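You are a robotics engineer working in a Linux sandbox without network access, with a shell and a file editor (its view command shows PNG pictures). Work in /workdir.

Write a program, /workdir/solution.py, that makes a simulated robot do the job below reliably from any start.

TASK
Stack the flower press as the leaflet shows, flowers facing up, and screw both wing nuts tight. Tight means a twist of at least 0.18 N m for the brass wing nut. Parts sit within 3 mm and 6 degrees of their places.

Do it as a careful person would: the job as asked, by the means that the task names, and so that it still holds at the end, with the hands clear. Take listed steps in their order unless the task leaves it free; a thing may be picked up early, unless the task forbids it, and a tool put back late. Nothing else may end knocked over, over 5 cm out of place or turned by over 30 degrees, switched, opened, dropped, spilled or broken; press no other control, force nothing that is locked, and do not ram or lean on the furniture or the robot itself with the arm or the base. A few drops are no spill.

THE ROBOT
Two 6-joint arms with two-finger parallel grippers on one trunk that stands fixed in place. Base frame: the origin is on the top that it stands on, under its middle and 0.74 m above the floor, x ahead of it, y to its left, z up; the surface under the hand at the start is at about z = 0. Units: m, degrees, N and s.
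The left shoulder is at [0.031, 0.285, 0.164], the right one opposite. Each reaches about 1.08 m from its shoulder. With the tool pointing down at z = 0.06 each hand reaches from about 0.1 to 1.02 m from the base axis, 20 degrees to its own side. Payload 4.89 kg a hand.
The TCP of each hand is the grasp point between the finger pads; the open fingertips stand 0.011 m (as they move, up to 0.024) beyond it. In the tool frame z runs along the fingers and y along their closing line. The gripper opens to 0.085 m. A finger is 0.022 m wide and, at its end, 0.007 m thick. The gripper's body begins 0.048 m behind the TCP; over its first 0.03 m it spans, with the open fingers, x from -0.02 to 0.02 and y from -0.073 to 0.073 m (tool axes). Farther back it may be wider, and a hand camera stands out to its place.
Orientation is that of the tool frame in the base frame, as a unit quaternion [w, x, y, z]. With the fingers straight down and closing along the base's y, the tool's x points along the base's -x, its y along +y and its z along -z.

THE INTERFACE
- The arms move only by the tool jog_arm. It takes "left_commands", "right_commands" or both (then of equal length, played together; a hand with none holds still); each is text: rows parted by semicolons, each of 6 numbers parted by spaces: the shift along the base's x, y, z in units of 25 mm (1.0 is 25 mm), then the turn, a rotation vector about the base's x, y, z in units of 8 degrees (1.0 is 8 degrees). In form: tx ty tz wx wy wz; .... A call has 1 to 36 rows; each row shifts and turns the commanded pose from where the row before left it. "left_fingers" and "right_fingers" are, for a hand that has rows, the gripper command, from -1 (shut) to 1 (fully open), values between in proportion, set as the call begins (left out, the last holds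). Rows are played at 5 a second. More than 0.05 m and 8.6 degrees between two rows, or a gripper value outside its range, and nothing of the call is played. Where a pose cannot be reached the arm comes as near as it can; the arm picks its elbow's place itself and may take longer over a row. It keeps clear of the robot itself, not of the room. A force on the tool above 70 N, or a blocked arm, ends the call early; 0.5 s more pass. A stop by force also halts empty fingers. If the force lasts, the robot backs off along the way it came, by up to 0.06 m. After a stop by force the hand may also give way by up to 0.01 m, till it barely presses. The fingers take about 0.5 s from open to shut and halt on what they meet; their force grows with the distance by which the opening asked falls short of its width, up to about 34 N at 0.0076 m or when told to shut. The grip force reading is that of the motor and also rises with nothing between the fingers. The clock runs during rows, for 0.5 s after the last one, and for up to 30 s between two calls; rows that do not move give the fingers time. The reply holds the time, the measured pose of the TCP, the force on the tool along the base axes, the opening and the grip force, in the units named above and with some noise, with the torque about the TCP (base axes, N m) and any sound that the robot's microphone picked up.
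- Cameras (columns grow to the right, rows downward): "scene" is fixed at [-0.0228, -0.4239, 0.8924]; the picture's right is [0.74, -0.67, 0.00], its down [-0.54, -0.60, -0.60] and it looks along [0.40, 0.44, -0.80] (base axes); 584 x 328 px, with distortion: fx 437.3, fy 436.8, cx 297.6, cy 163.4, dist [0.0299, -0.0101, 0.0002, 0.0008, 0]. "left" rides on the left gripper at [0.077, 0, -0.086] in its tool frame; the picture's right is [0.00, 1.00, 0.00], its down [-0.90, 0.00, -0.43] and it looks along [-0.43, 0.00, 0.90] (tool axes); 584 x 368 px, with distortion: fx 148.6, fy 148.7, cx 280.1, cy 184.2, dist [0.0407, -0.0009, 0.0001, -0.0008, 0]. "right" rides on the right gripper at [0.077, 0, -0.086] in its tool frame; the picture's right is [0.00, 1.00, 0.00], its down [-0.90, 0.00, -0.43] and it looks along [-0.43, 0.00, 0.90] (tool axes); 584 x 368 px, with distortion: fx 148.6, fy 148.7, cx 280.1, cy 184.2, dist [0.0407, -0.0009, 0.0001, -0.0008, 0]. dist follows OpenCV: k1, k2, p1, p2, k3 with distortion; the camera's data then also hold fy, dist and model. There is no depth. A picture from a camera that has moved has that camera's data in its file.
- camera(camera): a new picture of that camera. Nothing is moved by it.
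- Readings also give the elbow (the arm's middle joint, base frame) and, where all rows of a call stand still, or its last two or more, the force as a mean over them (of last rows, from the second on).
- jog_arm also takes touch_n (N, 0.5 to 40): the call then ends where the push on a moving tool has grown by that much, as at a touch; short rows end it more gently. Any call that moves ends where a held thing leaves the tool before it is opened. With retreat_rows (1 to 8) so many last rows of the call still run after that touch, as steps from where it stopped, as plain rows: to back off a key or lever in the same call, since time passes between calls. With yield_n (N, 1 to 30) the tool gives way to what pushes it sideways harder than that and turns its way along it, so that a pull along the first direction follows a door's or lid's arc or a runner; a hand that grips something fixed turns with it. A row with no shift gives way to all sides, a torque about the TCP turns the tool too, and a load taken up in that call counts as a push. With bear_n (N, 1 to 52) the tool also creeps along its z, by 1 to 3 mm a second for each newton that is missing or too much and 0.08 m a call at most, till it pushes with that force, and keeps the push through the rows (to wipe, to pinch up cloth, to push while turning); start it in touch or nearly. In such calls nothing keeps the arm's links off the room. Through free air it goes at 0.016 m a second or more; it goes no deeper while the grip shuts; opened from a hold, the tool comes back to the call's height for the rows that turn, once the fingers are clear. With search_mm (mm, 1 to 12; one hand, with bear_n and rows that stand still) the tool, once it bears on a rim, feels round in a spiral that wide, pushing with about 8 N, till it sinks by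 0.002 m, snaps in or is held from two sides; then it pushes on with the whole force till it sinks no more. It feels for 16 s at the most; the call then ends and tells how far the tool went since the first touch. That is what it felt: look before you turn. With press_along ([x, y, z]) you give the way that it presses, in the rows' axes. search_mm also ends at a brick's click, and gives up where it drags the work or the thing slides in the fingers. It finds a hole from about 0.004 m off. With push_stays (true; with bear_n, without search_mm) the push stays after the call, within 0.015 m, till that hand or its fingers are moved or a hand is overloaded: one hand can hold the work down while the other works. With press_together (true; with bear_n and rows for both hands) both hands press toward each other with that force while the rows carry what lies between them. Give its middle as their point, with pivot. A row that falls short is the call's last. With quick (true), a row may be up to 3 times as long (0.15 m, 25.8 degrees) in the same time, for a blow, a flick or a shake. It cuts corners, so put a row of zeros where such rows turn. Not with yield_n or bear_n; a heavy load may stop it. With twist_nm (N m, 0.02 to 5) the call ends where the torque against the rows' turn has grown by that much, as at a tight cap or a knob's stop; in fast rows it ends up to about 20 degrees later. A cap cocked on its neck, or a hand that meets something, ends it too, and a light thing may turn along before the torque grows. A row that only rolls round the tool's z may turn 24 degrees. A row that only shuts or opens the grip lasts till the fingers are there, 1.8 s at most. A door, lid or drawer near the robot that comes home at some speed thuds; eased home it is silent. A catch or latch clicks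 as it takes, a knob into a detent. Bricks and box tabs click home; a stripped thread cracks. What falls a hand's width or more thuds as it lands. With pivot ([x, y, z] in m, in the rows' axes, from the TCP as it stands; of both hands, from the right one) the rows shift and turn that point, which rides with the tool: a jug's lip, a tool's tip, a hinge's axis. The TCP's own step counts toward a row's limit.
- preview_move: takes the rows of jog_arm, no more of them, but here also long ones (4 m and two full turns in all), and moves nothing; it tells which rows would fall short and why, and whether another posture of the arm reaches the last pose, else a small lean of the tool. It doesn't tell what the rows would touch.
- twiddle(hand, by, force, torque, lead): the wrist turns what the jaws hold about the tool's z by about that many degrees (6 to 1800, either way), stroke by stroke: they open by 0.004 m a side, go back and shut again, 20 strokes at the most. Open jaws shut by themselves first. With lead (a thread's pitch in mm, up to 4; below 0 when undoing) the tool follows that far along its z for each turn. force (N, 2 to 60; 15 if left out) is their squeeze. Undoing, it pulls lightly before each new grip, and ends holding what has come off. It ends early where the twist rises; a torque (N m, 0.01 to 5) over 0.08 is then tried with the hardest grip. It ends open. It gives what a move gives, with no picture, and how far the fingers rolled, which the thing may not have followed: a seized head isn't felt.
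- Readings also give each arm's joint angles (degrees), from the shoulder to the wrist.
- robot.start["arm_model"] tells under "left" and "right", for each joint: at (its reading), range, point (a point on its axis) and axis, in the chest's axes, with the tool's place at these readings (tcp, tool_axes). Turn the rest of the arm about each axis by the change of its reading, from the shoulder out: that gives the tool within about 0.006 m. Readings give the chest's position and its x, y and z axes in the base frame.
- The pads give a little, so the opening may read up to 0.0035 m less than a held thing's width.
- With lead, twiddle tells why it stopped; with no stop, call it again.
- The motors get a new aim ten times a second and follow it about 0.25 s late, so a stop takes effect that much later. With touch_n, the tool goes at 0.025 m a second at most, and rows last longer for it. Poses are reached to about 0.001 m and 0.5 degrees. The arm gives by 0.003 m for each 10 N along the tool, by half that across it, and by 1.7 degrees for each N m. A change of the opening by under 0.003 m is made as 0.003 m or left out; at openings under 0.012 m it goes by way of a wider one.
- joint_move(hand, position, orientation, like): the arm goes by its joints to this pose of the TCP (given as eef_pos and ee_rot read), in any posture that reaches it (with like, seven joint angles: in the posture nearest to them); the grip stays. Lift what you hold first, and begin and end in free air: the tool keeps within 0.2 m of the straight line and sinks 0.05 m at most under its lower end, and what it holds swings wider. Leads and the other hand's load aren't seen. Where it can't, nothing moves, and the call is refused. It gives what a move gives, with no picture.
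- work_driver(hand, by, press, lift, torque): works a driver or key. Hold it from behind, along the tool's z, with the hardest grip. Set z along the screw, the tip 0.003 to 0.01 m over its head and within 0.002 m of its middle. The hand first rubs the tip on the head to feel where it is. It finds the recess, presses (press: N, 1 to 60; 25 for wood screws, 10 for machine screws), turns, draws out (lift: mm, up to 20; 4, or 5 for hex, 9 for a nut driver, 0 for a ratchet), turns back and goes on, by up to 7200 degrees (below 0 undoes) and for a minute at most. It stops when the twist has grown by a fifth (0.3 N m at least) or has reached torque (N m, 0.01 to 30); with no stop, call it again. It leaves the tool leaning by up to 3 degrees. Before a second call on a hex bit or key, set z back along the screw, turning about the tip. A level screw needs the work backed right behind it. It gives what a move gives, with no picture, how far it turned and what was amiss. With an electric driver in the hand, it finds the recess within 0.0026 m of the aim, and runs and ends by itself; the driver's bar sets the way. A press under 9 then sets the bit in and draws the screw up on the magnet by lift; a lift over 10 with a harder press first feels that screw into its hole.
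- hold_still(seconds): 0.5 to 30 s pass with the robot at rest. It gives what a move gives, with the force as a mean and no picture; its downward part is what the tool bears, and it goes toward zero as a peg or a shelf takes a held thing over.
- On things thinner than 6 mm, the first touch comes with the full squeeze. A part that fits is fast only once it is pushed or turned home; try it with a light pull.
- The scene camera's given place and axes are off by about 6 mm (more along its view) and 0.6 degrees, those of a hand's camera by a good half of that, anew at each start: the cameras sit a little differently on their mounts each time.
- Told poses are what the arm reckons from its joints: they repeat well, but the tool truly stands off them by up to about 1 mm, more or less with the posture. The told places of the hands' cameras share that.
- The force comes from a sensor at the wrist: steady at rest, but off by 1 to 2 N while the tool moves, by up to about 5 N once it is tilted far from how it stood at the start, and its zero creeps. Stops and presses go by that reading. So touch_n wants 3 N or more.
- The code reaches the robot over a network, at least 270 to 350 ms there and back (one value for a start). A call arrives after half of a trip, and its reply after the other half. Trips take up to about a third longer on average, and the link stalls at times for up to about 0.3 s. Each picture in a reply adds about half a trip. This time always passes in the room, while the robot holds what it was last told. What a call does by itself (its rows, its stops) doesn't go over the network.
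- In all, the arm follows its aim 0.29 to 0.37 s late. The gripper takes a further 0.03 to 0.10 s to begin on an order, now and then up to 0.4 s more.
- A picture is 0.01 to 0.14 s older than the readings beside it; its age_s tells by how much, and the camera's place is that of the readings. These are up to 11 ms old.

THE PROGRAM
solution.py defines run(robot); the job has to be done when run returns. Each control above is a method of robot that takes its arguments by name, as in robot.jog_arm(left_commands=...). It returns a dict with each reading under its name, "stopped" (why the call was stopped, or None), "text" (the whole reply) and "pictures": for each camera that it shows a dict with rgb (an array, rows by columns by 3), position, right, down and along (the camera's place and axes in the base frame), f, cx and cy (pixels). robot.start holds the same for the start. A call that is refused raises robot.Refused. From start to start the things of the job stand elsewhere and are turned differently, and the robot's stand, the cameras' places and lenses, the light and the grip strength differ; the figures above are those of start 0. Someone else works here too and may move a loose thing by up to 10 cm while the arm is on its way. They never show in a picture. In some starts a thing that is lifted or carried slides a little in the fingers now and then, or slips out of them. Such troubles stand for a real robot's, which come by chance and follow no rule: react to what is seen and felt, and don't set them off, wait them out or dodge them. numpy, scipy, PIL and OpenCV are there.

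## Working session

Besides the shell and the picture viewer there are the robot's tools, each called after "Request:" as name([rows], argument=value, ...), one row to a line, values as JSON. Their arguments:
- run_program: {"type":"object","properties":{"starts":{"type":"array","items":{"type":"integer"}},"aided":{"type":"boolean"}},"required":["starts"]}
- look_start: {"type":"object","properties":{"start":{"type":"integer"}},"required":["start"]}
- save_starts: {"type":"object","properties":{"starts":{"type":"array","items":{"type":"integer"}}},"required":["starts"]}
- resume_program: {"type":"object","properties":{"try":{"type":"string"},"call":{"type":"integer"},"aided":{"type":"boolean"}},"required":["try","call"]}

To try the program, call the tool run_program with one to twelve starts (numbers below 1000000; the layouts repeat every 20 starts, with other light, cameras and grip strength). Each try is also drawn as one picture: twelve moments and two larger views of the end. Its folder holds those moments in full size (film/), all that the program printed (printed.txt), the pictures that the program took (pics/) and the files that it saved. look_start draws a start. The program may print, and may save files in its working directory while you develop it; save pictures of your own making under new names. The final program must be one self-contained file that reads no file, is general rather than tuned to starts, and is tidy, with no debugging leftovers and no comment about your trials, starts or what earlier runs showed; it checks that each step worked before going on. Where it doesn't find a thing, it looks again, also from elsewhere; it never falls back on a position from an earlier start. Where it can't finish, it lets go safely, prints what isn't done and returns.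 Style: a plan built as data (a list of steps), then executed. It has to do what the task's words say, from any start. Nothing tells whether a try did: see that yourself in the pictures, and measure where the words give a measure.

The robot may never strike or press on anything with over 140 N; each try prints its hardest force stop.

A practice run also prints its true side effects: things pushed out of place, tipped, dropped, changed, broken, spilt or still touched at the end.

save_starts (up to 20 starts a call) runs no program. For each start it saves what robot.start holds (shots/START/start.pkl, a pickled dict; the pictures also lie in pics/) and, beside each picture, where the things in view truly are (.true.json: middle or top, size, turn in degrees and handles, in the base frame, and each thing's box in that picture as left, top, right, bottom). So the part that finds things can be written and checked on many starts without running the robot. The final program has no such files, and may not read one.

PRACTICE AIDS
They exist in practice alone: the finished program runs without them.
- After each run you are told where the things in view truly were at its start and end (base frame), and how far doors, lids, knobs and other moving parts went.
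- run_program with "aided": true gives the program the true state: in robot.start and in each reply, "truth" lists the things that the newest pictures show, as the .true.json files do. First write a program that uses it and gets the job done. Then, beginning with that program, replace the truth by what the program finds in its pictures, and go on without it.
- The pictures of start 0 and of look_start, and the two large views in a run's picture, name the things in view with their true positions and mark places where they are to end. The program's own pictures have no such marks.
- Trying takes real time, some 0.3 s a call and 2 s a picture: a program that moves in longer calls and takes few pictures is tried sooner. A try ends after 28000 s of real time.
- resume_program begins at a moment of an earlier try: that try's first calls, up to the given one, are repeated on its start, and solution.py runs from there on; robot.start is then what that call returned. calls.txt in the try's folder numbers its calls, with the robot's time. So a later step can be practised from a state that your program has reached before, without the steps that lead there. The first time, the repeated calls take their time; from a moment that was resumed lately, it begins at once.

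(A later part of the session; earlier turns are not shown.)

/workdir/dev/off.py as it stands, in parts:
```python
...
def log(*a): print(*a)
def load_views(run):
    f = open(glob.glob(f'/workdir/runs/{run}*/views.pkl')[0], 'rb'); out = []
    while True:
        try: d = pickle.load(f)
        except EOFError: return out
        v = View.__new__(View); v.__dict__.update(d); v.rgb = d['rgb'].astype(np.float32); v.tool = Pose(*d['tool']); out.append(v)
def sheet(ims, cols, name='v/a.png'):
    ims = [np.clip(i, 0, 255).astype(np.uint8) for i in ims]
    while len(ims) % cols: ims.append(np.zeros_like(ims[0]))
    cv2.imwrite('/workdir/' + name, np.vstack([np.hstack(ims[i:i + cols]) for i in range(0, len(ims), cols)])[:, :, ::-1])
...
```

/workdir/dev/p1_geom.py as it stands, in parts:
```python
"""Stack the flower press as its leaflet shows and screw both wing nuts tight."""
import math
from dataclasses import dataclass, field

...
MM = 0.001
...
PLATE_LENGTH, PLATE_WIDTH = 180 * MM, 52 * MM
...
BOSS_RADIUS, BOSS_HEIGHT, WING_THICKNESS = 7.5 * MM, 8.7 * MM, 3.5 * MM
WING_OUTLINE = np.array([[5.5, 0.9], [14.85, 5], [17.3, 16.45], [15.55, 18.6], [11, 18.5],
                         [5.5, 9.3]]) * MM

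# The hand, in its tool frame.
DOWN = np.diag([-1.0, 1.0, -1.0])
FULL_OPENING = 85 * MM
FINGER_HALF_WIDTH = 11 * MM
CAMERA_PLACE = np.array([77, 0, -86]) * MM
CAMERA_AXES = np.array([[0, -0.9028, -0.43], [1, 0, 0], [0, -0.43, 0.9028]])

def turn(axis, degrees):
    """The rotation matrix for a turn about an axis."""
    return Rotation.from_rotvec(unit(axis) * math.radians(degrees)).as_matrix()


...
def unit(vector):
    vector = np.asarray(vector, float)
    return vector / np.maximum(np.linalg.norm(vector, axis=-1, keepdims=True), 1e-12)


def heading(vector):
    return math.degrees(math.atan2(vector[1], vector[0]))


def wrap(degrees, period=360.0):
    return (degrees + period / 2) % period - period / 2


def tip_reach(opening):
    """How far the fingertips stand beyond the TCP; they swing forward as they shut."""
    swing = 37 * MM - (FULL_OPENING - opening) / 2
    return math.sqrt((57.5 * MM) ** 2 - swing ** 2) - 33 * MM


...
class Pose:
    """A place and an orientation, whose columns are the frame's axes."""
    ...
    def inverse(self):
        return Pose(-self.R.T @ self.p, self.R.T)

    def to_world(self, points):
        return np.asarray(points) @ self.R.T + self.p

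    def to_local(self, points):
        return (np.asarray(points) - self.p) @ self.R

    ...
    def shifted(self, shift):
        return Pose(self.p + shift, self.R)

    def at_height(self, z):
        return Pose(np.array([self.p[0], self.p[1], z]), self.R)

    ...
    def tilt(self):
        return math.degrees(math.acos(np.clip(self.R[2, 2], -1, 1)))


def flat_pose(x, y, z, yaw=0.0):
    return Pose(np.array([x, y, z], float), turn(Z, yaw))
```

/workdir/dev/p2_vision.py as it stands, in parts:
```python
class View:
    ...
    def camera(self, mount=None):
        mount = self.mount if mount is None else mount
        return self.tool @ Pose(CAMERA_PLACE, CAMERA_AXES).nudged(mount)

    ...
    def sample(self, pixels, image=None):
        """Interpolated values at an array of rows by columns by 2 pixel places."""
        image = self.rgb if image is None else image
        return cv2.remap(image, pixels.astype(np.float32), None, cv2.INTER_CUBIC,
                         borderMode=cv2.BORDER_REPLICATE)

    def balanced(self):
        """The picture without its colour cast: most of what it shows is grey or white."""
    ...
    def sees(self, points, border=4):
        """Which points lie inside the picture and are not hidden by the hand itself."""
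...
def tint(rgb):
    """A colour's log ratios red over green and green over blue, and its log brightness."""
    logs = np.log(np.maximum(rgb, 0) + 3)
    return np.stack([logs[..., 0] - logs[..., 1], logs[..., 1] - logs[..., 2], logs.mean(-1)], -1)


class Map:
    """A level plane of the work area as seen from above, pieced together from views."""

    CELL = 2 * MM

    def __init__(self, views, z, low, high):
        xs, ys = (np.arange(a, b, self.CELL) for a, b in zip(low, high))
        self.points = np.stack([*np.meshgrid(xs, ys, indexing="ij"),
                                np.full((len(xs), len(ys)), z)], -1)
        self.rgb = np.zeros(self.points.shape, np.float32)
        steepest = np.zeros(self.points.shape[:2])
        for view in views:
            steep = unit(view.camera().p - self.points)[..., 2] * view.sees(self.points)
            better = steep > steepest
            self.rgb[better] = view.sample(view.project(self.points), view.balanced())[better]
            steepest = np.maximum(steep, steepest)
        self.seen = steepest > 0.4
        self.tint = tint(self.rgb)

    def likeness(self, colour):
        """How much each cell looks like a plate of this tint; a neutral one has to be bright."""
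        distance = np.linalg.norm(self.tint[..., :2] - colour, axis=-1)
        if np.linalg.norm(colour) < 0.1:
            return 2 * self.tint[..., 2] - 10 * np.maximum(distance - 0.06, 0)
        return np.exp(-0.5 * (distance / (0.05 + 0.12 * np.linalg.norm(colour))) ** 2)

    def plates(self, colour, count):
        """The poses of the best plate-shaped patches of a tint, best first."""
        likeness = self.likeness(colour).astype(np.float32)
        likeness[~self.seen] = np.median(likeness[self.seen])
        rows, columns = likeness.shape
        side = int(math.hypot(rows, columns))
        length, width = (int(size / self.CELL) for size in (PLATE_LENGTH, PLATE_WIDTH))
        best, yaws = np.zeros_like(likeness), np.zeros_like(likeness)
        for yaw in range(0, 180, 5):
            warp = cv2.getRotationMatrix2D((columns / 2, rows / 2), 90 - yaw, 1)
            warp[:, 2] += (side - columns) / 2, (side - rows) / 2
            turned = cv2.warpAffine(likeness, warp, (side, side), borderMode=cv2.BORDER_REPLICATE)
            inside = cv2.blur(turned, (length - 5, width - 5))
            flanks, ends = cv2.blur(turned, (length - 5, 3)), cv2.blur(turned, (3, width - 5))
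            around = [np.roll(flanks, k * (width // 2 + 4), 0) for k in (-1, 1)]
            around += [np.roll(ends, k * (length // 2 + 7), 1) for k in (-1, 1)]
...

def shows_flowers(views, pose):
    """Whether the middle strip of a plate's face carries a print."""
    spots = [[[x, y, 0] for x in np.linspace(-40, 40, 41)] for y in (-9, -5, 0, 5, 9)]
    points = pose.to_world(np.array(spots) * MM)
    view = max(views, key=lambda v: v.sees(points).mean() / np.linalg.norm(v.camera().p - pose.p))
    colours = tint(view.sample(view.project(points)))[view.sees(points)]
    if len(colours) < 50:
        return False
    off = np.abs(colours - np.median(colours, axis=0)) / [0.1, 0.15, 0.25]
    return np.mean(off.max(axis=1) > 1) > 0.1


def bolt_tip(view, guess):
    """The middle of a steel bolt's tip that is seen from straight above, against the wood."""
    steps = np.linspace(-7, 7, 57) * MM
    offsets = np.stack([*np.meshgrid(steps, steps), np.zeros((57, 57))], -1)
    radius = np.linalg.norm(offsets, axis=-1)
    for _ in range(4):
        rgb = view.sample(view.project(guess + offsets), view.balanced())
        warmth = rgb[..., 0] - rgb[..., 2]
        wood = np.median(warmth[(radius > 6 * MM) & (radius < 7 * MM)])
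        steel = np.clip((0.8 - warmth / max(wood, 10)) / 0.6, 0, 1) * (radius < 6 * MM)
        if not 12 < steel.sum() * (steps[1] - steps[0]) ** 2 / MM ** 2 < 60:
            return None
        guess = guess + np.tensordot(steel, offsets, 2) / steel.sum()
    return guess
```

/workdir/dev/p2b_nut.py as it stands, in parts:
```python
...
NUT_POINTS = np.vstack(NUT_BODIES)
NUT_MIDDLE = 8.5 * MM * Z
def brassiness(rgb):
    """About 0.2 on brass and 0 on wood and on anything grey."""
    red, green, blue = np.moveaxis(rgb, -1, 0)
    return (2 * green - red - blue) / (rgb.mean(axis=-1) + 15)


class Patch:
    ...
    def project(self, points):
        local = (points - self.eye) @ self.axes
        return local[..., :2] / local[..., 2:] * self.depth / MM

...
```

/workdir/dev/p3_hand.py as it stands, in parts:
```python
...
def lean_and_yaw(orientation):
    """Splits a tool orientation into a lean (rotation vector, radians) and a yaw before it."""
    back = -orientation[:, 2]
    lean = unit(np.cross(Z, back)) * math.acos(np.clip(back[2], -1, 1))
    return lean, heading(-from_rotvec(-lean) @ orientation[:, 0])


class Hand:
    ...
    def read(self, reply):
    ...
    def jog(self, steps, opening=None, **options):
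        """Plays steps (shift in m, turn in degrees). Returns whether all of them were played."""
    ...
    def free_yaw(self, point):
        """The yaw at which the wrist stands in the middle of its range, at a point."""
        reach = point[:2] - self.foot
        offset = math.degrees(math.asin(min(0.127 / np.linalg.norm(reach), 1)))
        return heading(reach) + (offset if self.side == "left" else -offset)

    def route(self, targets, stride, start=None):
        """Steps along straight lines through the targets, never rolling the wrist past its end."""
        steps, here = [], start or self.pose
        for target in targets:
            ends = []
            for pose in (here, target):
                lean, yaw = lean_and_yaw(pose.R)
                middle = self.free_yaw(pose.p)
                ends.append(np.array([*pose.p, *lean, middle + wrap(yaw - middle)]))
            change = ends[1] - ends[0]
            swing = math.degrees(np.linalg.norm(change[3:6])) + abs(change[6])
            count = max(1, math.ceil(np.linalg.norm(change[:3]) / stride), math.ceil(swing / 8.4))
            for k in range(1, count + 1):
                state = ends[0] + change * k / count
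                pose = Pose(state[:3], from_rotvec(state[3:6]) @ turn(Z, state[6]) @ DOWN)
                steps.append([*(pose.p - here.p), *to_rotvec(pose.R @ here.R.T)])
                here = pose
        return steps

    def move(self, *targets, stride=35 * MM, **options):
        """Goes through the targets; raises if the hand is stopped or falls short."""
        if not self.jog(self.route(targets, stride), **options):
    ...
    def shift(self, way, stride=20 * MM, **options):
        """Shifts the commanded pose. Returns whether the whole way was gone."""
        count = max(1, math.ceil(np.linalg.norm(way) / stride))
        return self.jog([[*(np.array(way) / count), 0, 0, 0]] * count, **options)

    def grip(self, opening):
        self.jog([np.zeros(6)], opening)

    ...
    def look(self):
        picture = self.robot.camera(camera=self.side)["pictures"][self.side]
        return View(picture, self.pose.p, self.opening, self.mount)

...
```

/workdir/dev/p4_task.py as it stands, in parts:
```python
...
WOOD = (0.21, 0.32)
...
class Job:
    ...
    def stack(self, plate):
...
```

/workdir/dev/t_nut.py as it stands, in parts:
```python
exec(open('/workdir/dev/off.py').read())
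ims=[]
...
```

```bash
cd /workdir; cat runs/011_start4/dev_log.txt | cut -c1-300
```

```text
#6 open xyz [-0.1000 0.4000 17.80] yaw 49.9 F [0.0000 0.1000 0.3000] T [-0.0300 -0.0300 0.0200] w 0.0464
#8 clock: 795.8
left_eef_pos: [0.45, 0.2398, 0.6195]
left_ee_rot: [0.0, 0.0, 1.0, 0.0]
left_force: [0.0, 0.2, -0.3]
left_mean force: [0.1, 0.29, -0.45]
left_torque: [-0.05, 0.02, 0.01]
left_grip_width: 0.0853
left_grasp_force: 0.1
left_joint angles: [6.6, 3.7, 0.0, 42.0, 45.7, 90.0, 6.7]
left_elbow: [0.0869, 0.4101, 0.5882]
right_eef_pos: [0.265, 0.0181, 0.0969]
right_ee_rot: [-0.003, -0.422, 0.906, 0.002]
right_force: [-0.2, 0.0, 0.7]
right_mean force: [-0.36, 0.07, 0.48]
right_torque: [-0.03, -0.01, 0.04]
right_grip_width: 0.0149
right_grasp_force: 29.3
right_joint angles: [48.7, 8.1, 0.0, 120.7, 128.6, 89.7, -1.3]
right_elbow: [0.0939, -0.3701, 0.585]
chest position: [-0.0, 0.0002, 0.164]
chest axes: [[1.0, 0.0, 0.0], [0.0, 1.0, 0.0], [0.0, 0.0, 1.0]]
#9 turn xyz [-0.1000 0.4000 17.80] yaw 40.24 F [0.2000 -0.1000 0.5000] T [-0.0200 -0.0400 0.1500] w 0.0152
#10   rest xyz [-0.1000 0.4000 17.80] yaw 40.24 F [-0.1000 0.0000 0.5000] T [-0.0300 -0.0500 0.1100] w 0.0152
#11 turn xyz [-0.1000 0.4000 17.80] yaw 30.02 F [0.3000 -0.3000 0.1000] T [-0.0100 -0.0400 0.0700] w 0.0152
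#12   rest xyz [-0.1000 0.4000 17.80] yaw 30.02 F [0.3000 -0.3000 0.4000] T [0.0000 -0.0200 0.0400] w 0.0152
#13 turn xyz [0.0000 0.3000 17.80] yaw 20.15 F [0.1000 -0.5000 0.1000] T [0.0300 -0.0400 0.0100] w 0.0149
#14   rest xyz [0.0000 0.3000 17.80] yaw 20.15 F [0.4000 -0.1000 0.4000] T [0.0000 0.0100 -0.0200] w 0.0149
#22 shut xyz [0.1000 0.0000 18.80] yaw 35.28 F [0.3000 0.8000 0.8000] T [0.0000 0.0000 -0.0200] w 0.0152
#23 pull xyz [-0.2000 -0.1000 19.20] yaw 35.28 F [0.1000 -0.1000 0.4000] T [0.0100 -0.0200 -0.0100] w 0.0152
#24   rest xyz [-0.2000 -0.1000 19.30] yaw 35.28 F [0.3000 0.1000 0.3000] T [-0.0300 0.0100 -0.0100] w 0.0152
#25 pull xyz [-0.2000 -0.1000 19.60] yaw 35.28 F [0.2000 -0.2000 -0.1000] T [-0.0200 -0.0200 0.0000] w 0.0152
#26   rest xyz [-0.2000 -0.1000 19.60] yaw 35.28 F [0.2000 -0.1000 0.0000] T [-0.0500 -0.0200 0.0100] w 0.0152
#27 pull xyz [-0.1000 0.3000 20.70] yaw 35.38 F [0.4000 1.40 -1.40] T [-0.0400 -0.0300 0.0300] w 0.0152
#28   rest xyz [0.0000 0.3000 20.80] yaw 35.38 F [0.3000 1.50 -1.10] T [-0.0200 -0.0100 0.0300] w 0.0152
#29 pull xyz [0.0000 0.3000 20.90] yaw 35.38 F [0.3000 1.50 -0.8000] T [0.0100 -0.0200 0.0300] w 0.0152
#30   rest xyz [0.0000 0.3000 20.90] yaw 35.38 F [0.2000 1.60 -0.8000] T [0.0100 -0.0400 0.0300] w 0.0152
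#31 pull xyz [-0.1000 0.2000 21.60] yaw 35.38 F [0.7000 1.60 -3.90] T [-0.0500 -0.0100 0.0400] w 0.0152
#32   rest xyz [-0.1000 0.2000 21.70] yaw 35.38 F [0.4000 1.40 -3.80] T [-0.0400 -0.0400 0.0300] w 0.0152
#33 pull xyz [0.1000 0.6000 22.40] yaw 35.38 F [0.8000 1.10 -4.30] T [0.0100 -0.0500 0.0300] w 0.0152
#34   rest xyz [0.1000 0.6000 22.50] yaw 35.38 F [0.5000 1.30 -4.10] T [0.0000 -0.0700 0.0300] w 0.0152
#35 pull xyz [-0.1000 0.3000 23.10] yaw 35.38 F [0.7000 2.10 -5.20] T [0.0900 -0.0800 0.0500] w 0.0152
#36   rest xyz [-0.2000 0.3000 23.30] yaw 35.38 F [0.8000 2.20 -4.90] T [0.0800 -0.0600 0.0500] w 0.0152
#38 (((0.38 0.313 0.018) 64 90) ((0.264 0.018 0.08) 35 0))
```

```bash
cd /workdir
python3 - <<'E'
exec(open('/workdir/dev/off.py').read())
import json
ims=[]
for i in range(20):
    S=pickle.load(open(f'shots/{i}/start.pkl','rb'))
    best=None
    for cam in ('scene','left','right'):
        t=json.load(open(glob.glob(f'shots/{i}/pics/*scene*.true.json')[0])); T=t if isinstance(t,list) else t.get('things',t)
        L=[x for x in T if 'leaf' in x['name']][0]
    if i==0: print(L)
    P=S['pictures']['scene']
    c=np.array(L['centre']); R=turn(Z,L['yaw']+90)
    u,v=np.meshgrid(np.linspace(0.22,-0.22,440),np.linspace(0.30,0,300))
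    pts=c*[1,1,0]+np.stack([-0.096+v*np.sin(np.radians(25)),u,v*np.cos(np.radians(25))],-1)@R.T
    A=np.column_stack([P['right'],P['down'],P['along']]); l=(pts-P['position'])@A
    px=l[...,:2]/l[...,2:]; r2=(px**2).sum(-1,keepdims=True); d=P.get('dist',[0]*5); px=px*(1+d[0]*r2+d[1]*r2*r2)*P['f']+[P['cx'],P['cy']]
    im=cv2.remap(P['rgb'],px.astype(np.float32),None,cv2.INTER_CUBIC); im=cv2.resize(im,(352,240),interpolation=cv2.INTER_AREA); cv2.putText(im,str(i),(3,14),0,.5,(255,0,0),1); ims.append(im)
sheet(ims,5)
V=load_views('007')
m=Map(V[:3]+V[-3:],0.021,(0.12,-0.3),(0.55,0.48))
im=cv2.resize(m.rgb[::-1,::-1],None,fx=4,fy=4,interpolation=cv2.INTER_CUBIC); sheet([im*1.3],1,'v/b.png')
wood=(m.likeness(np.array(WOOD))>0.4).astype(np.uint8)
n,lab,st,ce=cv2.connectedComponentsWithStats(wood)
for s,c in zip(st[1:],ce[1:]):
    if s[4]>20: print(s[3]*2,s[2]*2,np.array([0.12+c[1]*.002-0.32,-0.3+c[0]*.002-0.09])*1000)
E
```

```text
{'name': 'flower press leaflet', 'centre': [0.595, 0.026, 0.133], 'size': [0.42, 0.193, 0.265], 'yaw': -92.0, 'tilt': 0, 'foot_top_z': [0.0, 0.265], 'box': [280, 5, 467, 210]}
4 120 [-147.21  181.19]
4 34 [-146.97  269.1 ]
38 24 [-100.04 -269.25]
42 18 [ -97.91 -182.25]
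40 16 [-100.81  181.27]
38 20 [-100.29  269.11]
76 216 [-55.06  -4.4 ]
42 22 [-17.56 269.55]
44 24 [ -16.8  -271.16]
42 14 [ -13.94 -184.2 ]
42 18 [-16.38 181.27]
42 12 [ 49.72 -45.08]
40 14 [49.03 43.64]
2 224 [140. 141.]
4 84 [144.5   -4.68]
52 186 [202.43 -37.27]
50 148 [207.72 173.59]
18 52 [224.06 168.28]
```

View /workdir/v/a.png

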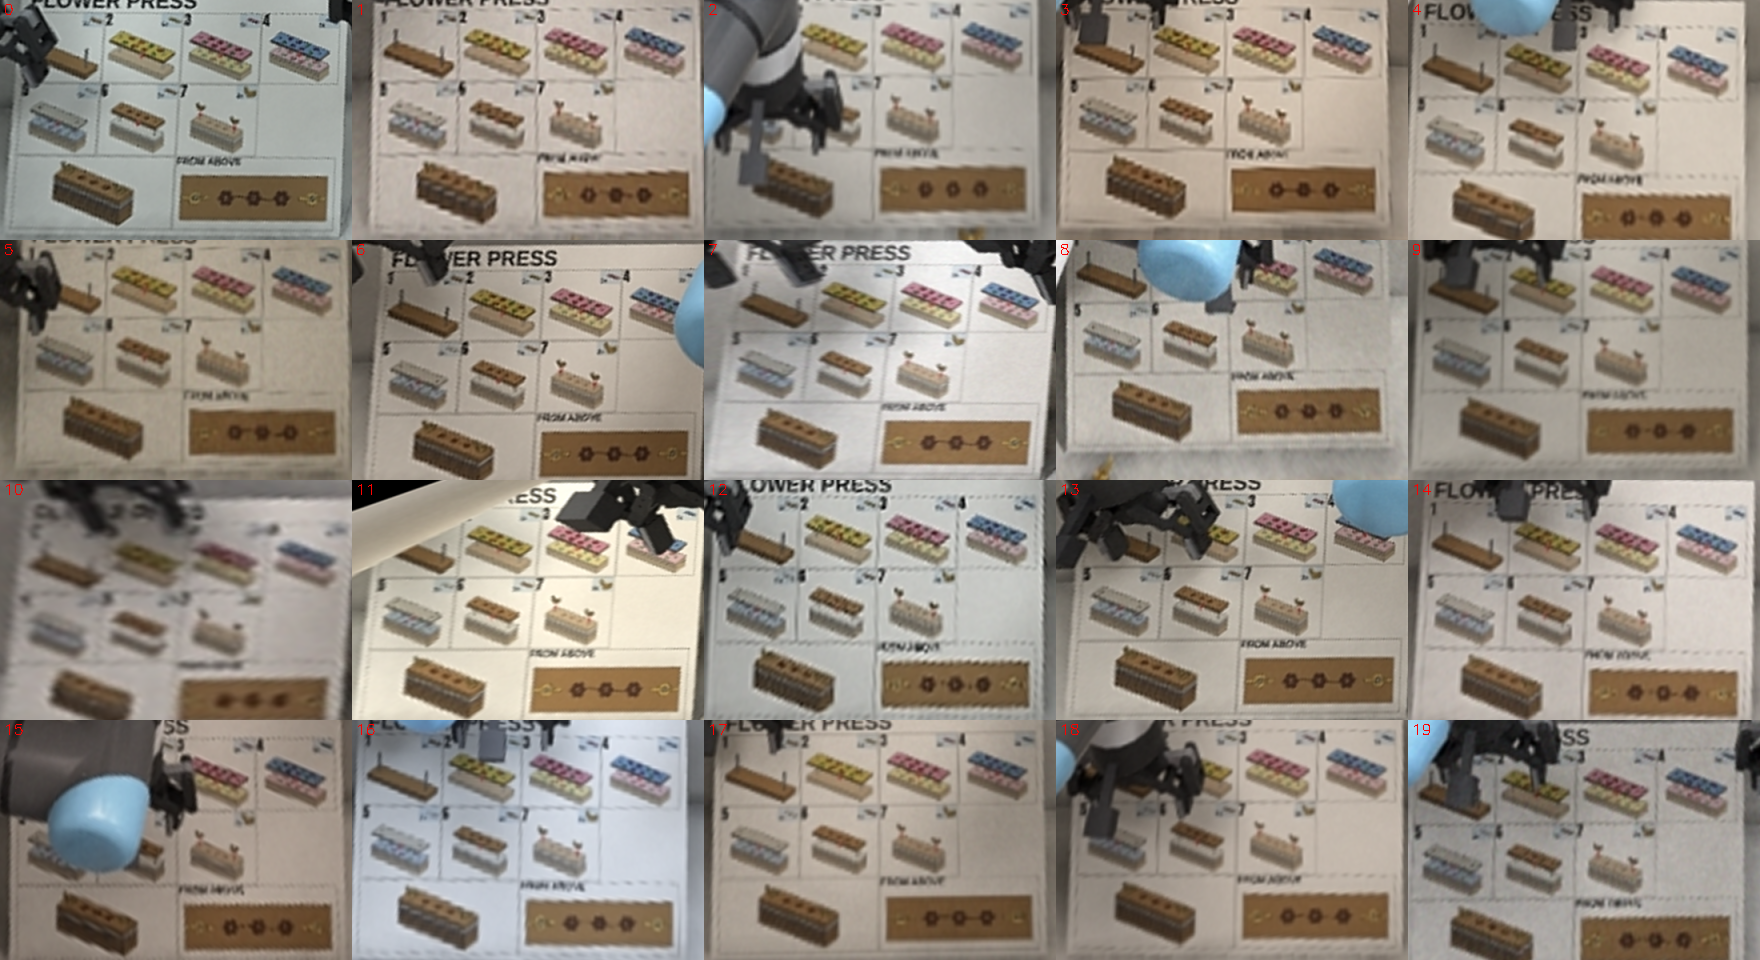

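View /workdir/v/b.png

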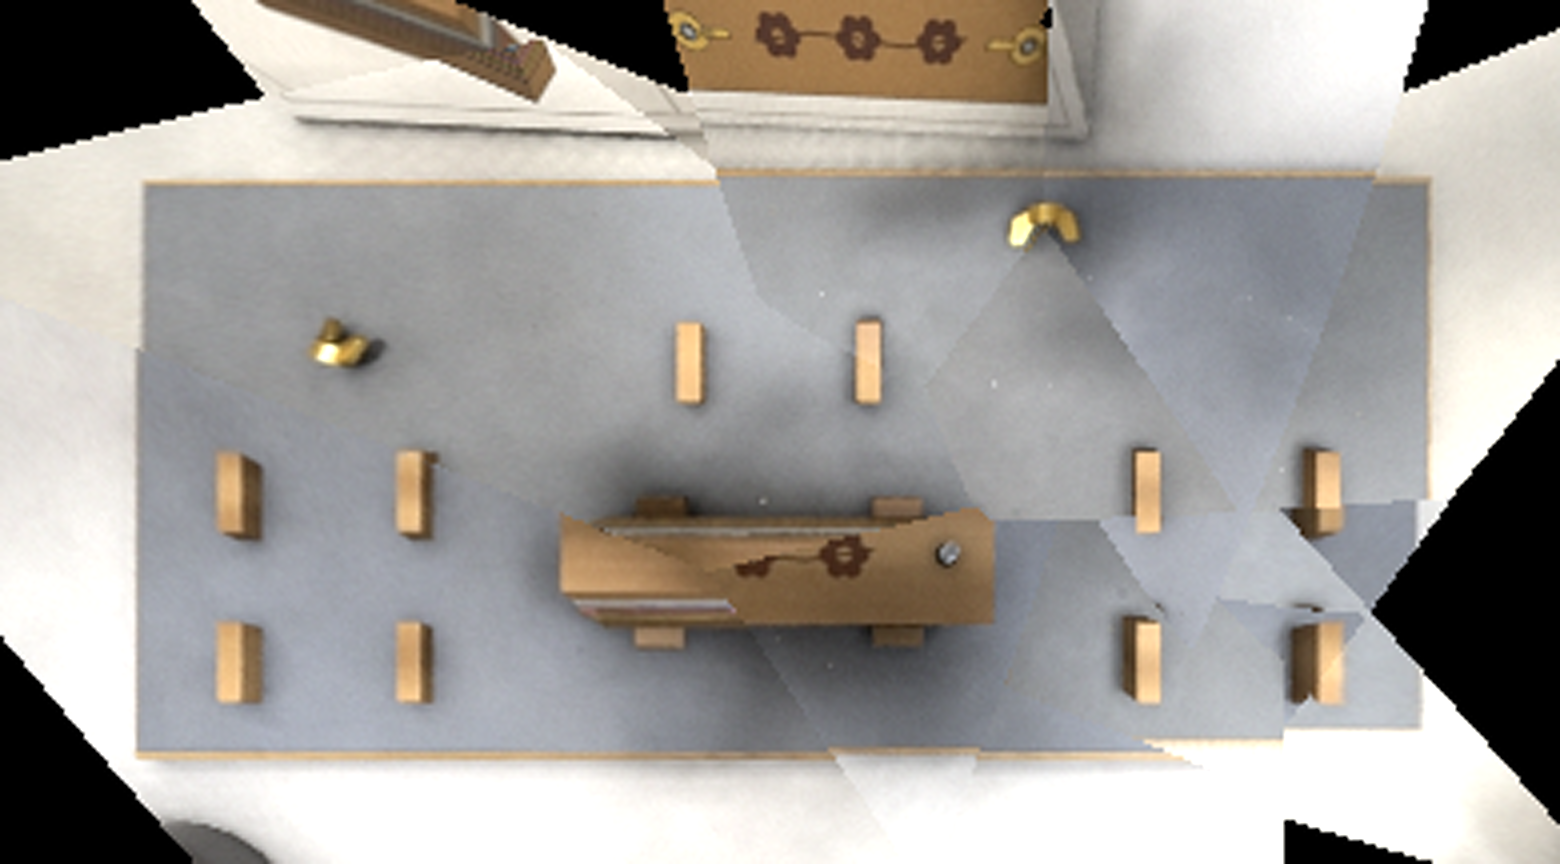

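```bash
cd /workdir; python3 - <<'E'
exec(open('/workdir/dev/off.py').read())
V=load_views('007'); V=V[:3]
u,v=np.meshgrid(np.linspace(-0.2,-0.0,100),np.linspace(0.01,0.12,55))
def score(foot,lean):
    pts=np.array([0.594,0.145,0])+np.stack([foot+v*np.sin(np.radians(lean)),u,v*np.cos(np.radians(lean))],-1)@turn(Z,-3).T
    I=[np.log(w.sample(w.project(pts)).mean(-1)+3) for w in V]; S=[w.sees(pts) for w in V]
    I=[i-cv2.GaussianBlur(i,(0,0),6) for i in I]
    out=[]
    for a,b in ((0,1),(0,2),(1,2)):
        m=S[a]&S[b]; out.append(np.corrcoef(I[a][m],I[b][m])[0,1])
    return np.mean(out)
r=sorted([(score(f,l),f,l) for f in np.arange(-0.11,-0.08,0.002) for l in range(15,50,2)])[::-1]
print(r[:5])
E
```

```text
[(np.float64(0.8987595474614483), np.float64(-0.09399999999999999), 25), (np.float64(0.8939724541115872), np.float64(-0.09599999999999999), 27), (np.float64(0.892432058084076), np.float64(-0.09799999999999999), 29), (np.float64(0.8889874331732259), np.float64(-0.09999999999999999), 33), (np.float64(0.8869747508244429), np.float64(-0.09199999999999998), 23)]
```

```bash
cd /workdir
python3 - <<'E'
import re
s=open('/workdir/dev/p1_geom.py').read()
s=s.replace('import math\n','import itertools\nimport math\n')
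s=s.replace('''                         [5.5, 9.3]]) * MM
''','''                         [5.5, 9.3]]) * MM
THREAD_PITCH = 1 * MM
BOARD_SIZE, BOARD_TOP, BASE_SETBACK = (300 * MM, 680 * MM), 11 * MM, 55 * MM
RISER_SIZE, RISER_TOP, RISER_OFFSET = (12 * MM, 42 * MM), 21 * MM, 45 * MM
BOLT_TOP = 79 * MM
LEAFLET_SLOPE = math.tan(math.radians(25))
WORK_AREA = (0.10, -0.45), (0.62, 0.52)
''')
s=s.replace('''def heading(vector):''','''def angle_between(one, other):
    return math.degrees(math.acos(np.clip(unit(one) @ unit(other), -1, 1)))


def heading(vector):''')
s=s.replace('''        return math.degrees(math.acos(np.clip(self.R[2, 2], -1, 1)))
''','''        return angle_between(self.R[:, 2], Z)
''')
s=s.replace('''    def at_height(self, z):''','''    def advanced(self, distance):
        """Shifted along its own z."""
        return self.shifted(distance * self.R[:, 2])

    def at_height(self, z):''')
open('/workdir/dev/p1_geom.py','w').write(s)

s=open('/workdir/dev/p2_vision.py').read()
a=s.index('class Map:'); b=s.index('    def likeness(self, colour):')
s=s[:a]+'''class Map:
    """The work area as seen from above, pieced together from views. It shows the level z, or,
    given a bench, the surface that far above the bench."""

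    CELL = 2 * MM

    def __init__(self, views, z, bench=None):
        xs, ys = (np.arange(a, b, self.CELL) for a, b in zip(*WORK_AREA))
        self.points = np.stack([*np.meshgrid(xs, ys, indexing="ij"),
                                np.full((len(xs), len(ys)), z)], -1)
        if bench:
            self.points[..., 2] += bench.height(self.points)
        self.rgb = np.zeros(self.points.shape, np.float32)
        steepest = np.zeros(self.points.shape[:2])
        for view in views:
            rays = unit(view.camera().p - self.points)
            steep = rays[..., 2] * view.sees(self.points)
            for distance in np.arange(10, 110, 14) * MM if bench else ():
                steep *= bench.clearance(self.points + distance * rays) > 0
            better = steep > steepest
            self.rgb[better] = view.sample(view.project(self.points), view.balanced())[better]
            steepest = np.maximum(steep, steepest)
        self.seen = steepest > 0.4
        self.tint = tint(self.rgb)

    def brass_spots(self):
        """The middles of brass blobs of about a wing nut's size."""
        brass = cv2.blur(brassiness(self.rgb) * self.seen, (3, 3))
        _, labels, stats, _ = cv2.connectedComponentsWithStats(np.uint8(brass > 0.06))
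        areas = stats[:, 4] * (self.CELL / MM) ** 2
        return [np.median(self.points[labels == label], axis=0)
                for label, area in enumerate(areas) if 100 < area < 1800]

'''+s[b:]
a=s.index('def shows_flowers'); b=s.index('def bolt_tip')
s=s[:a]+'''def face_of(views, pose):
    """The tint of a plate's face, and whether its middle strip carries a print."""
    spots = [[[x, y, 0] for x in np.linspace(-40, 40, 41)] for y in (-21, -9, -5, 0, 5, 9, 21)]
    points = pose.to_world(np.array(spots) * MM)
    view = max(views, key=lambda v: v.sees(points).mean() / np.linalg.norm(v.camera().p - pose.p))
    tints, seen = tint(view.sample(view.project(points), view.balanced())), view.sees(points)
    if seen[1:-1].sum() < 50:
        return np.full(2, np.inf), False
    strip = tints[1:-1][seen[1:-1]]
    off = np.abs(strip - np.median(strip, axis=0)) / [0.1, 0.15, 0.25]
    return np.median(tints[seen], axis=0)[:2], np.mean(off.max(axis=1) > 1) > 0.1


'''+s[b:]
s+='''

def find_leaflet(views, edge):
    """The foot line of the leaflet behind the board's edge: where the views agree on its print."""
    across, up = np.meshgrid(np.linspace(-0.12, 0.12, 80), np.linspace(0.02, 0.16, 50))
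    face = np.stack([up * LEAFLET_SLOPE, across, up], -1)
    greys = [view.rgb.mean(axis=-1) for view in views]
    seen = [view.sees(edge.to_world(face + 25 * MM * X)) for view in views]

    def agreement(foot):
        prints = [view.sample(view.project(foot.to_world(face)), grey)
                  for view, grey in zip(views, greys)]
        prints = [image - cv2.GaussianBlur(image, (0, 0), 4) for image in prints]
        pairs = [(prints[i][seen[i] & seen[k]], prints[k][seen[i] & seen[k]])
                 for i, k in itertools.combinations(range(len(views)), 2)]
        return unit(np.concatenate([a for a, _ in pairs])) @ unit(np.concatenate([b for _, b in pairs]))

    foot = max((edge @ flat_pose(gap * MM, 0, 0, yaw) for gap in range(0, 80, 2)
                for yaw in range(-5, 6)), key=agreement)
    log("leaflet", edge.to_local(foot.p), foot.yaw, agreement(foot))
    return foot if agreement(foot) > 0.4 else edge
'''
open('/workdir/dev/p2_vision.py','w').write(s)

s=open('/workdir/dev/p3_hand.py').read()
s=s.replace('''                here = pose
        return steps
''','''                here = pose
            if count > 1 and target is not targets[-1]:
                steps.append(np.zeros(6))
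        return steps
''')
s=s.replace('''    def route(self, targets, stride, start=None):''','''    def can_roll_to(self, pose):
        return abs(wrap(lean_and_yaw(pose.R)[1] - self.free_yaw(pose.p))) < self.WRIST_RANGE

    def route(self, targets, stride):''').replace('steps, here = [], start or self.pose','steps, here = [], self.pose')
s=s.replace('''    def grip(self, opening):''','''    def feel(self, way, force=4):
        """Creeps along a way until it touches something. Returns whether it did."""
        return not self.shift(way, stride=3 * MM, touch_n=force)

    def roll(self, degrees, sink=0.0, stride=8.0, **options):
        """Turns about the vertical while sinking. Returns whether the whole turn was made."""
        count = max(1, math.ceil(abs(degrees) / stride))
        return self.jog([np.array([0, 0, -sink, 0, 0, degrees]) / count] * count, **options)

    @property
    def yaw(self):
        """The yaw of a downward hand, counted on from the middle of the wrist's range."""
        middle = self.free_yaw(self.pose.p)
        return middle + wrap(lean_and_yaw(self.pose.R)[1] - middle)

    def grip(self, opening):''')
open('/workdir/dev/p3_hand.py','w').write(s)
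E
cat > dev/p3b_bench.py <<'E'


def hand_points(opening):
    """Points on the outside of the hand, in its tool frame."""
    tip, inner = tip_reach(opening) / MM, opening / 2 / MM
    slices = [(tip - back, (-half, half), (inner, inner + thick), spacing)
              for back, half, thick, spacing in ((0, 11, 7, 6), (18, 11, 9, 12), (30, 14, 18, 15),
                                                 (45, 20, 28, 15))]
    slices += [(-48, (-20, 20), (0, 64 + inner / 4.7), 15), (-55, (-50, -28), (0, 25), 25),
               (-72, (60, 98), (0, 22), 20), (-150, (-45, 45), (0, 45), 45)]

    def spread(low, high, spacing):
        return np.linspace(low, high, 1 + math.ceil((high - low) / spacing))

    return MM * np.array([[x, side * y, z] for z, xs, ys, spacing in slices for side in (-1, 1)
                          for x in spread(*xs, spacing) for y in spread(*ys, spacing)])


class Bench:
    """What stands on the table, as level blocks and the leaning leaflet behind them."""

    def __init__(self, base):
        ahead = wrap(base.yaw - 90, 180)
        self.board = flat_pose(*base.p[:2], BOARD_TOP, ahead) @ Pose(BASE_SETBACK * X)
        self.edge = self.board.at_height(0) @ Pose(BOARD_SIZE[0] / 2 * X)
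        self.leaflet = self.edge
        self.blocks = {"board": (self.board, BOARD_SIZE)}

    def height(self, points, margin=0.0):
        """The height of what lies under the points, with every block grown by the margin."""
        top = np.maximum(self.leaflet.to_local(points)[..., 0] + 3 * margin, 0) / LEAFLET_SLOPE
        for pose, size in self.blocks.values():
            local = np.abs(pose.to_local(points))
            inside = (local[..., 0] < size[0] / 2 + margin) & (local[..., 1] < size[1] / 2 + margin)
            top = np.maximum(top, inside * pose.p[2])
        return top

    def clearance(self, points, margin=0.0):
        return points[..., 2] - self.height(points, margin)

    def back_off(self, pose, opening, most):
        """How far the hand has to stay behind a pose to be clear, or None if most won't do."""
        points = pose.to_world(hand_points(opening))
        backs = np.arange(0, most + 1e-6, 0.25 * MM)
        trials = points - np.append(backs, 15 * MM)[:, None, None] * pose.R[:, 2]
        clear = self.clearance(trials, 1.5 * MM).min(axis=1) > 0
        return backs[np.argmax(clear)] if clear[-1] and clear[:-1].any() else None

    def off_leaflet(self, pose):
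        """The nearest pose at which the hand may turn freely."""
        beyond = self.leaflet.to_local(pose.p)[0] + 40 * MM
        return pose.shifted(-max(beyond, 0) * self.leaflet.R[:, 0])

    def settled(self, nut):
        """A measured nut's pose, corrected for the way it has to rest on what is under it."""
        for rest, near in ((0, 10), (90, 14)):
            if abs(nut.tilt - rest) < near:
                middle = Pose(nut.to_world(NUT_MIDDLE),
                              turn(np.cross(Z, nut.R[:, 2]), rest - nut.tilt) @ nut.R)
                nut = middle @ Pose(-NUT_MIDDLE)
        gap = self.clearance(nut.to_world(NUT_POINTS), -1.5 * MM).min()
        return nut.shifted(-gap * Z) if abs(gap) < 3.5 * MM else nut


@dataclass
class Grasp:
    """A pose at which to shut the jaws on a thing of some width."""
    pose: Pose
    width: float
    grounded: bool = False  # the fingertips reach down to what the thing lies on

    @property
    def opening(self):
        return self.width + 10 * MM


@dataclass
class NutGrip:
    """A way to hold the nut, in millimetres in its frame. The pads have to reach past one point
    of each group of contacts, by the least cover and if they can by the full one."""
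    axis: np.ndarray
    width: float
    centre: float
    contacts: list
    least: float
    full: float
    cost: float


def wing_corners(x, z):
    return [[[side * x, y * WING_THICKNESS / 2 / MM, z] for y in (-1, 1)] for side in (-1, 1)]


BY_BOSS = NutGrip(Y, 15.0, 7.5, [[[0, 0, 7.5]]], least=3, full=5, cost=0)
BY_WING_FACES = NutGrip(Y, 3.5, 14.5, [[[0, 0, 14.5]]], least=2, full=3.5, cost=3)
BY_WING_TIPS = NutGrip(X, 34.6, 13.5, wing_corners(17.3, 16.45), least=1.2, full=6, cost=2)
BY_ENDS = NutGrip(Z, 18.6, 9.3, wing_corners(11, 18.5), least=1.2, full=5, cost=2)
MOST_LEAN = 72.0


def can_stand_up(held):
    """Whether a nut that lies so in the tool frame can be set down on its seat."""
    axis = held.R[:, 2]
    lean = angle_between(axis, -Z)
    return lean < 35 or (lean < MOST_LEAN + 23 and abs(heading(axis)) < 25)


def nut_grasps(nut):
    """Grasps on a nut from above, best first, each with how far it may be held back."""
    options = []
    for grip, side, pitch, bank in itertools.product(
            (BY_BOSS, BY_WING_FACES, BY_WING_TIPS, BY_ENDS), (-1, 1), range(-24, 25, 8),
            range(-20, 21, 5)):
        line = side * nut.R @ grip.axis
        axes = turn(Z, heading(line) - 90) @ turn(X, bank) @ turn(Y, pitch) @ DOWN
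        askew = angle_between(axes[:, 1], line)
        if askew > 21:
            continue
        pose = Pose(nut.to_world(grip.centre * MM * Z), axes)
        depth = pose.to_local(nut.to_world(np.array(grip.contacts) * MM))[..., 2].min(axis=1).max()
        pose = pose.advanced(depth + grip.full * MM - tip_reach(grip.width * MM))
        cost = grip.cost + 0.1 * abs(pitch) + 0.05 * abs(bank) + 0.3 * max(askew - 9, 0)
        cost += 0.02 * askew + (0 if can_stand_up(pose.inverse() @ nut) and grip is not BY_ENDS else 4)
        options.append((cost, Grasp(pose, grip.width * MM), (grip.full - grip.least) * MM))
    return [option[1:] for option in sorted(options, key=lambda option: option[0])]


def plate_grasps(pose, thickness):
    """Grasps across a plate, best first, each with how far it may be held back."""
    depth = thickness - 1.5 * MM
    along = turn(Z, 0 if abs(wrap(pose.yaw - 60)) < 90 else 180)
    return [(Grasp(pose @ Pose(np.array([offset * MM, 0, tip_reach(PLATE_WIDTH) - depth]),
                               along @ turn(Z, flip) @ DOWN), PLATE_WIDTH), depth - 4 * MM)
            for offset in (0, 20, -20, 40, -40, 60, -60) for flip in (0, 180)]
E
python3 - <<'E'
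import pickle, numpy as np
for i in range(20):
    s=pickle.load(open(f'/workdir/shots/{i}/start.pkl','rb'))
    print(i,s['left_eef_pos'],s['right_eef_pos'],s['arm_model']['right']['point'][0],s['arm_model']['left']['point'][0], s['left_ee_rot'], s['chest position'])
E
cat runs/005_start4/dev_log.txt | grep -v STOP | cut -c1-200 | head -24
```

```text
0 [0.5301, 0.1834, 0.2526] [0.4733, -0.3017, 0.3578] [0.06, -0.42, 0.0] [0.06, 0.42, 0.0] [-0.001, 0.0, 1.0, 0.001] [-0.0001, 0.0, 0.164]
1 [0.6191, 0.2303, 0.3231] [0.598, -0.3007, 0.3431] [0.06, -0.42, 0.0] [0.06, 0.42, 0.0] [0.0, 0.0, 1.0, 0.0] [0.0001, -0.0001, 0.1639]
2 [0.4667, 0.0873, 0.3468] [0.5495, -0.4591, 0.3413] [0.06, -0.42, 0.0] [0.06, 0.42, 0.0] [0.0, 0.0, 1.0, 0.0] [0.0, 0.0001, 0.164]
3 [0.5371, 0.1615, 0.3419] [0.6006, -0.3397, 0.3459] [0.06, -0.42, 0.0] [0.06, 0.42, 0.0] [0.001, 0.0, 1.0, 0.0] [-0.0001, 0.0001, 0.1641]
4 [0.6123, 0.147, 0.2771] [0.558, -0.3653, 0.3416] [0.06, -0.42, 0.0] [0.06, 0.42, 0.0] [-0.001, 0.0, 1.0, 0.0] [-0.0, 0.0002, 0.164]
5 [0.486, 0.2807, 0.3252] [0.5846, -0.2582, 0.3386] [0.06, -0.42, 0.0] [0.06, 0.42, 0.0] [0.0, -0.001, 1.0, 0.0] [0.0002, 0.0001, 0.1643]
6 [0.5373, 0.1615, 0.3397] [0.4628, -0.3175, 0.2668] [0.06, -0.42, 0.0] [0.06, 0.42, 0.0] [0.0, 0.0, 1.0, 0.0] [0.0, 0.0, 0.1639]
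7 [0.5427, 0.1426, 0.2667] [0.5, -0.2546, 0.2618] [0.06, -0.42, 0.0] [0.06, 0.42, 0.0] [0.0, 0.0, 1.0, -0.001] [-0.0, 0.0, 0.1639]
8 [0.5441, 0.1365, 0.2996] [0.5088, -0.2361, 0.3185] [0.06, -0.42, 0.0] [0.06, 0.42, 0.0] [0.0, 0.0, 1.0, 0.0] [-0.0001, -0.0, 0.164]
9 [0.5329, 0.1757, 0.3211] [0.4828, -0.2861, 0.3432] [0.06, -0.42, 0.0] [0.06, 0.42, 0.0] [0.0, 0.0, 1.0, 0.0] [-0.0, 0.0003, 0.1641]
10 [0.6268, -0.0173, 0.2639] [0.5268, -0.4753, 0.3257] [0.06, -0.42, 0.0] [0.06, 0.42, 0.0] [0.0, -0.001, 1.0, 0.0] [-0.0001, -0.0, 0.164]
11 [0.5393, 0.1543, 0.3412] [0.5131, -0.227, 0.2903] [0.06, -0.42, 0.0] [0.06, 0.42, 0.0] [0.0, -0.001, 1.0, 0.0] [-0.0002, -0.0003, 0.1641]
12 [0.5639, 0.2172, 0.3418] [0.6809, -0.3474, 0.26] [0.06, -0.42, 0.0] [0.06, 0.42, 0.0] [0.0, 0.0, 1.0, 0.0] [0.0, 0.0, 0.1641]
13 [0.5532, 0.0914, 0.2526] [0.5254, -0.2804, 0.2836] [0.06, -0.42, 0.0] [0.06, 0.42, 0.0] [0.0, 0.001, 1.0, 0.0] [-0.0, -0.0, 0.1641]
14 [0.5489, 0.1151, 0.3272] [0.5902, -0.4211, 0.3013] [0.06, -0.42, 0.0] [0.06, 0.42, 0.0] [0.001, 0.0, 1.0, 0.0] [-0.0, 0.0, 0.1641]
15 [0.5242, 0.1998, 0.3577] [0.6152, -0.2537, 0.3333] [0.06, -0.42, 0.0] [0.06, 0.42, 0.0] [0.001, 0.0, 1.0, -0.001] [-0.0, -0.0002, 0.164]
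16 [0.5506, 0.1074, 0.346] [0.5554, -0.3113, 0.2851] [0.06, -0.42, 0.0] [0.06, 0.42, 0.0] [0.001, 0.0, 1.0, 0.0] [-0.0001, 0.0001, 0.1641]
17 [0.6177, 0.202, 0.2967] [0.5465, -0.3533, 0.3054] [0.06, -0.42, 0.0] [0.06, 0.42, 0.0] [-0.001, -0.001, 1.0, 0.0] [0.0001, 0.0, 0.1638]
18 [0.5326, 0.1758, 0.2525] [0.5755, -0.3968, 0.352] [0.06, -0.42, 0.0] [0.06, 0.42, 0.0] [-0.001, 0.0, 1.0, 0.0] [-0.0001, -0.0, 0.1641]
19 [0.5308, 0.1827, 0.3577] [0.5403, -0.1538, 0.3328] [0.06, -0.42, 0.0] [0.06, 0.42, 0.0] [0.0, 0.0, 1.0, 0.0] [-0.0, 0.0, 0.164]
#8 base [0.2593 0.0896 0.0230] 89.44 (0.6585)
#8 yellow pad [0.2145 -0.1402 0.0290] 89.54 (0.6695)
#8 pink pad [0.3038 0.3185 0.0290] 89.61 (0.6607)
#8 blue pad [0.2970 -0.1411 0.0290] 89.46 (0.6364)
#8 white pad [0.2174 0.3197 0.0290] 90.53 (0.6477)
#8 wooden top [0.5233 0.0448 0.0330] 87.23 (0.6627 0.7018)
#29 mount [-1.31 1.73 -0.3612 4.08 -9.61 -8.32] 0.1214 base [0.2649 0.0895 0.0269] 89.94 0.8812
#31 bolt -90.06 [0.2653 0.0178 0.0790]
#36 bolt -90.06 [0.2655 0.1620 0.0790]
#42 bolt 89.94 [0.2648 0.0177 0.0790]
#48 bolt 89.94 [0.2649 0.1618 0.0790]
#51 yellow pad seen [0.2198 -0.1403 0.0301] 89.92 1.01 1
#57 grip 0.052 [-0.3000 0.3000 0.3000] [0.0002 0.0001 -0.0003]
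#60 held [0.0000 -0.0001 -0.0018] [-1.08 -0.3163 0.2926] 0.9792
#64 settled [0.0001 0.0003 -0.0005] [-0.2430 -0.0808 0.1493] [-0.5000 0.0000 0.1000]
#65 down False [-0.0003 -0.0004 0.0037] [-0.3000 0.2000 0.9000] [0.0100 -0.0500 0.0000]
#66 rest [-0.0003 -0.0004 0.0038] [-0.4000 0.1000 1.10] [0.0000 -0.0500 0.0200]
#70 placed [-0.0006 -0.0004 0.0039] -0.005863 0.1108 0.9875
#73 pink pad seen [0.3050 0.3196 0.0301] 89.88 0.4156 1
#79 grip 0.052 [-0.2000 0.0000 0.4000] [-0.0002 -0.0002 -0.0002]
#82 held [-0.0002 -0.0001 -0.0026] [-2.38 -0.5304 -0.1583] 1
#86 settled [-0.0003 0.0005 0.0005] [-0.1622 -0.1620 -0.0938] [-0.3000 0.0000 -0.2000]
#87 down False [-0.0004 -0.0002 0.0036] [-0.8000 0.1000 1.60] [-0.0300 -0.0900 0.0200]
#88 rest [-0.0003 -0.0002 0.0037] [-0.8000 0.3000 0.8000] [-0.0500 -0.1000 0.0100]
```

```bash
cd /workdir; ls -la dev/p*.py; grep -n "def feel\|def roll\|can_roll_to" dev/p3_hand.py; grep -n "def find_leaflet\|def face_of\|def brass_spots" dev/p2_vision.py; cat dev/p[0-9]*.py > /tmp/a.py; python3 -m py_compile /tmp/a.py && echo ok
```

```text
-rw-r--r-- 1 agent agent  3419 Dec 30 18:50 dev/p1_geom.py
-rw-r--r-- 1 agent agent 15556 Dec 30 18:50 dev/p2_vision.py
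-rw-r--r-- 1 agent agent  6192 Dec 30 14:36 dev/p2b_nut.py
-rw-r--r-- 1 agent agent  6273 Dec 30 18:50 dev/p3_hand.py
-rw-r--r-- 1 agent agent  6102 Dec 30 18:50 dev/p3b_bench.py
-rw-r--r-- 1 agent agent  5798 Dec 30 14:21 dev/p4_task.py
60:    def can_roll_to(self, pose):
104:    def feel(self, way, force=4):
108:    def roll(self, degrees, sink=0.0, stride=8.0, **options):
212:    def brass_spots(self):
257:def face_of(views, pose):
288:def find_leaflet(views, edge):
ok
```

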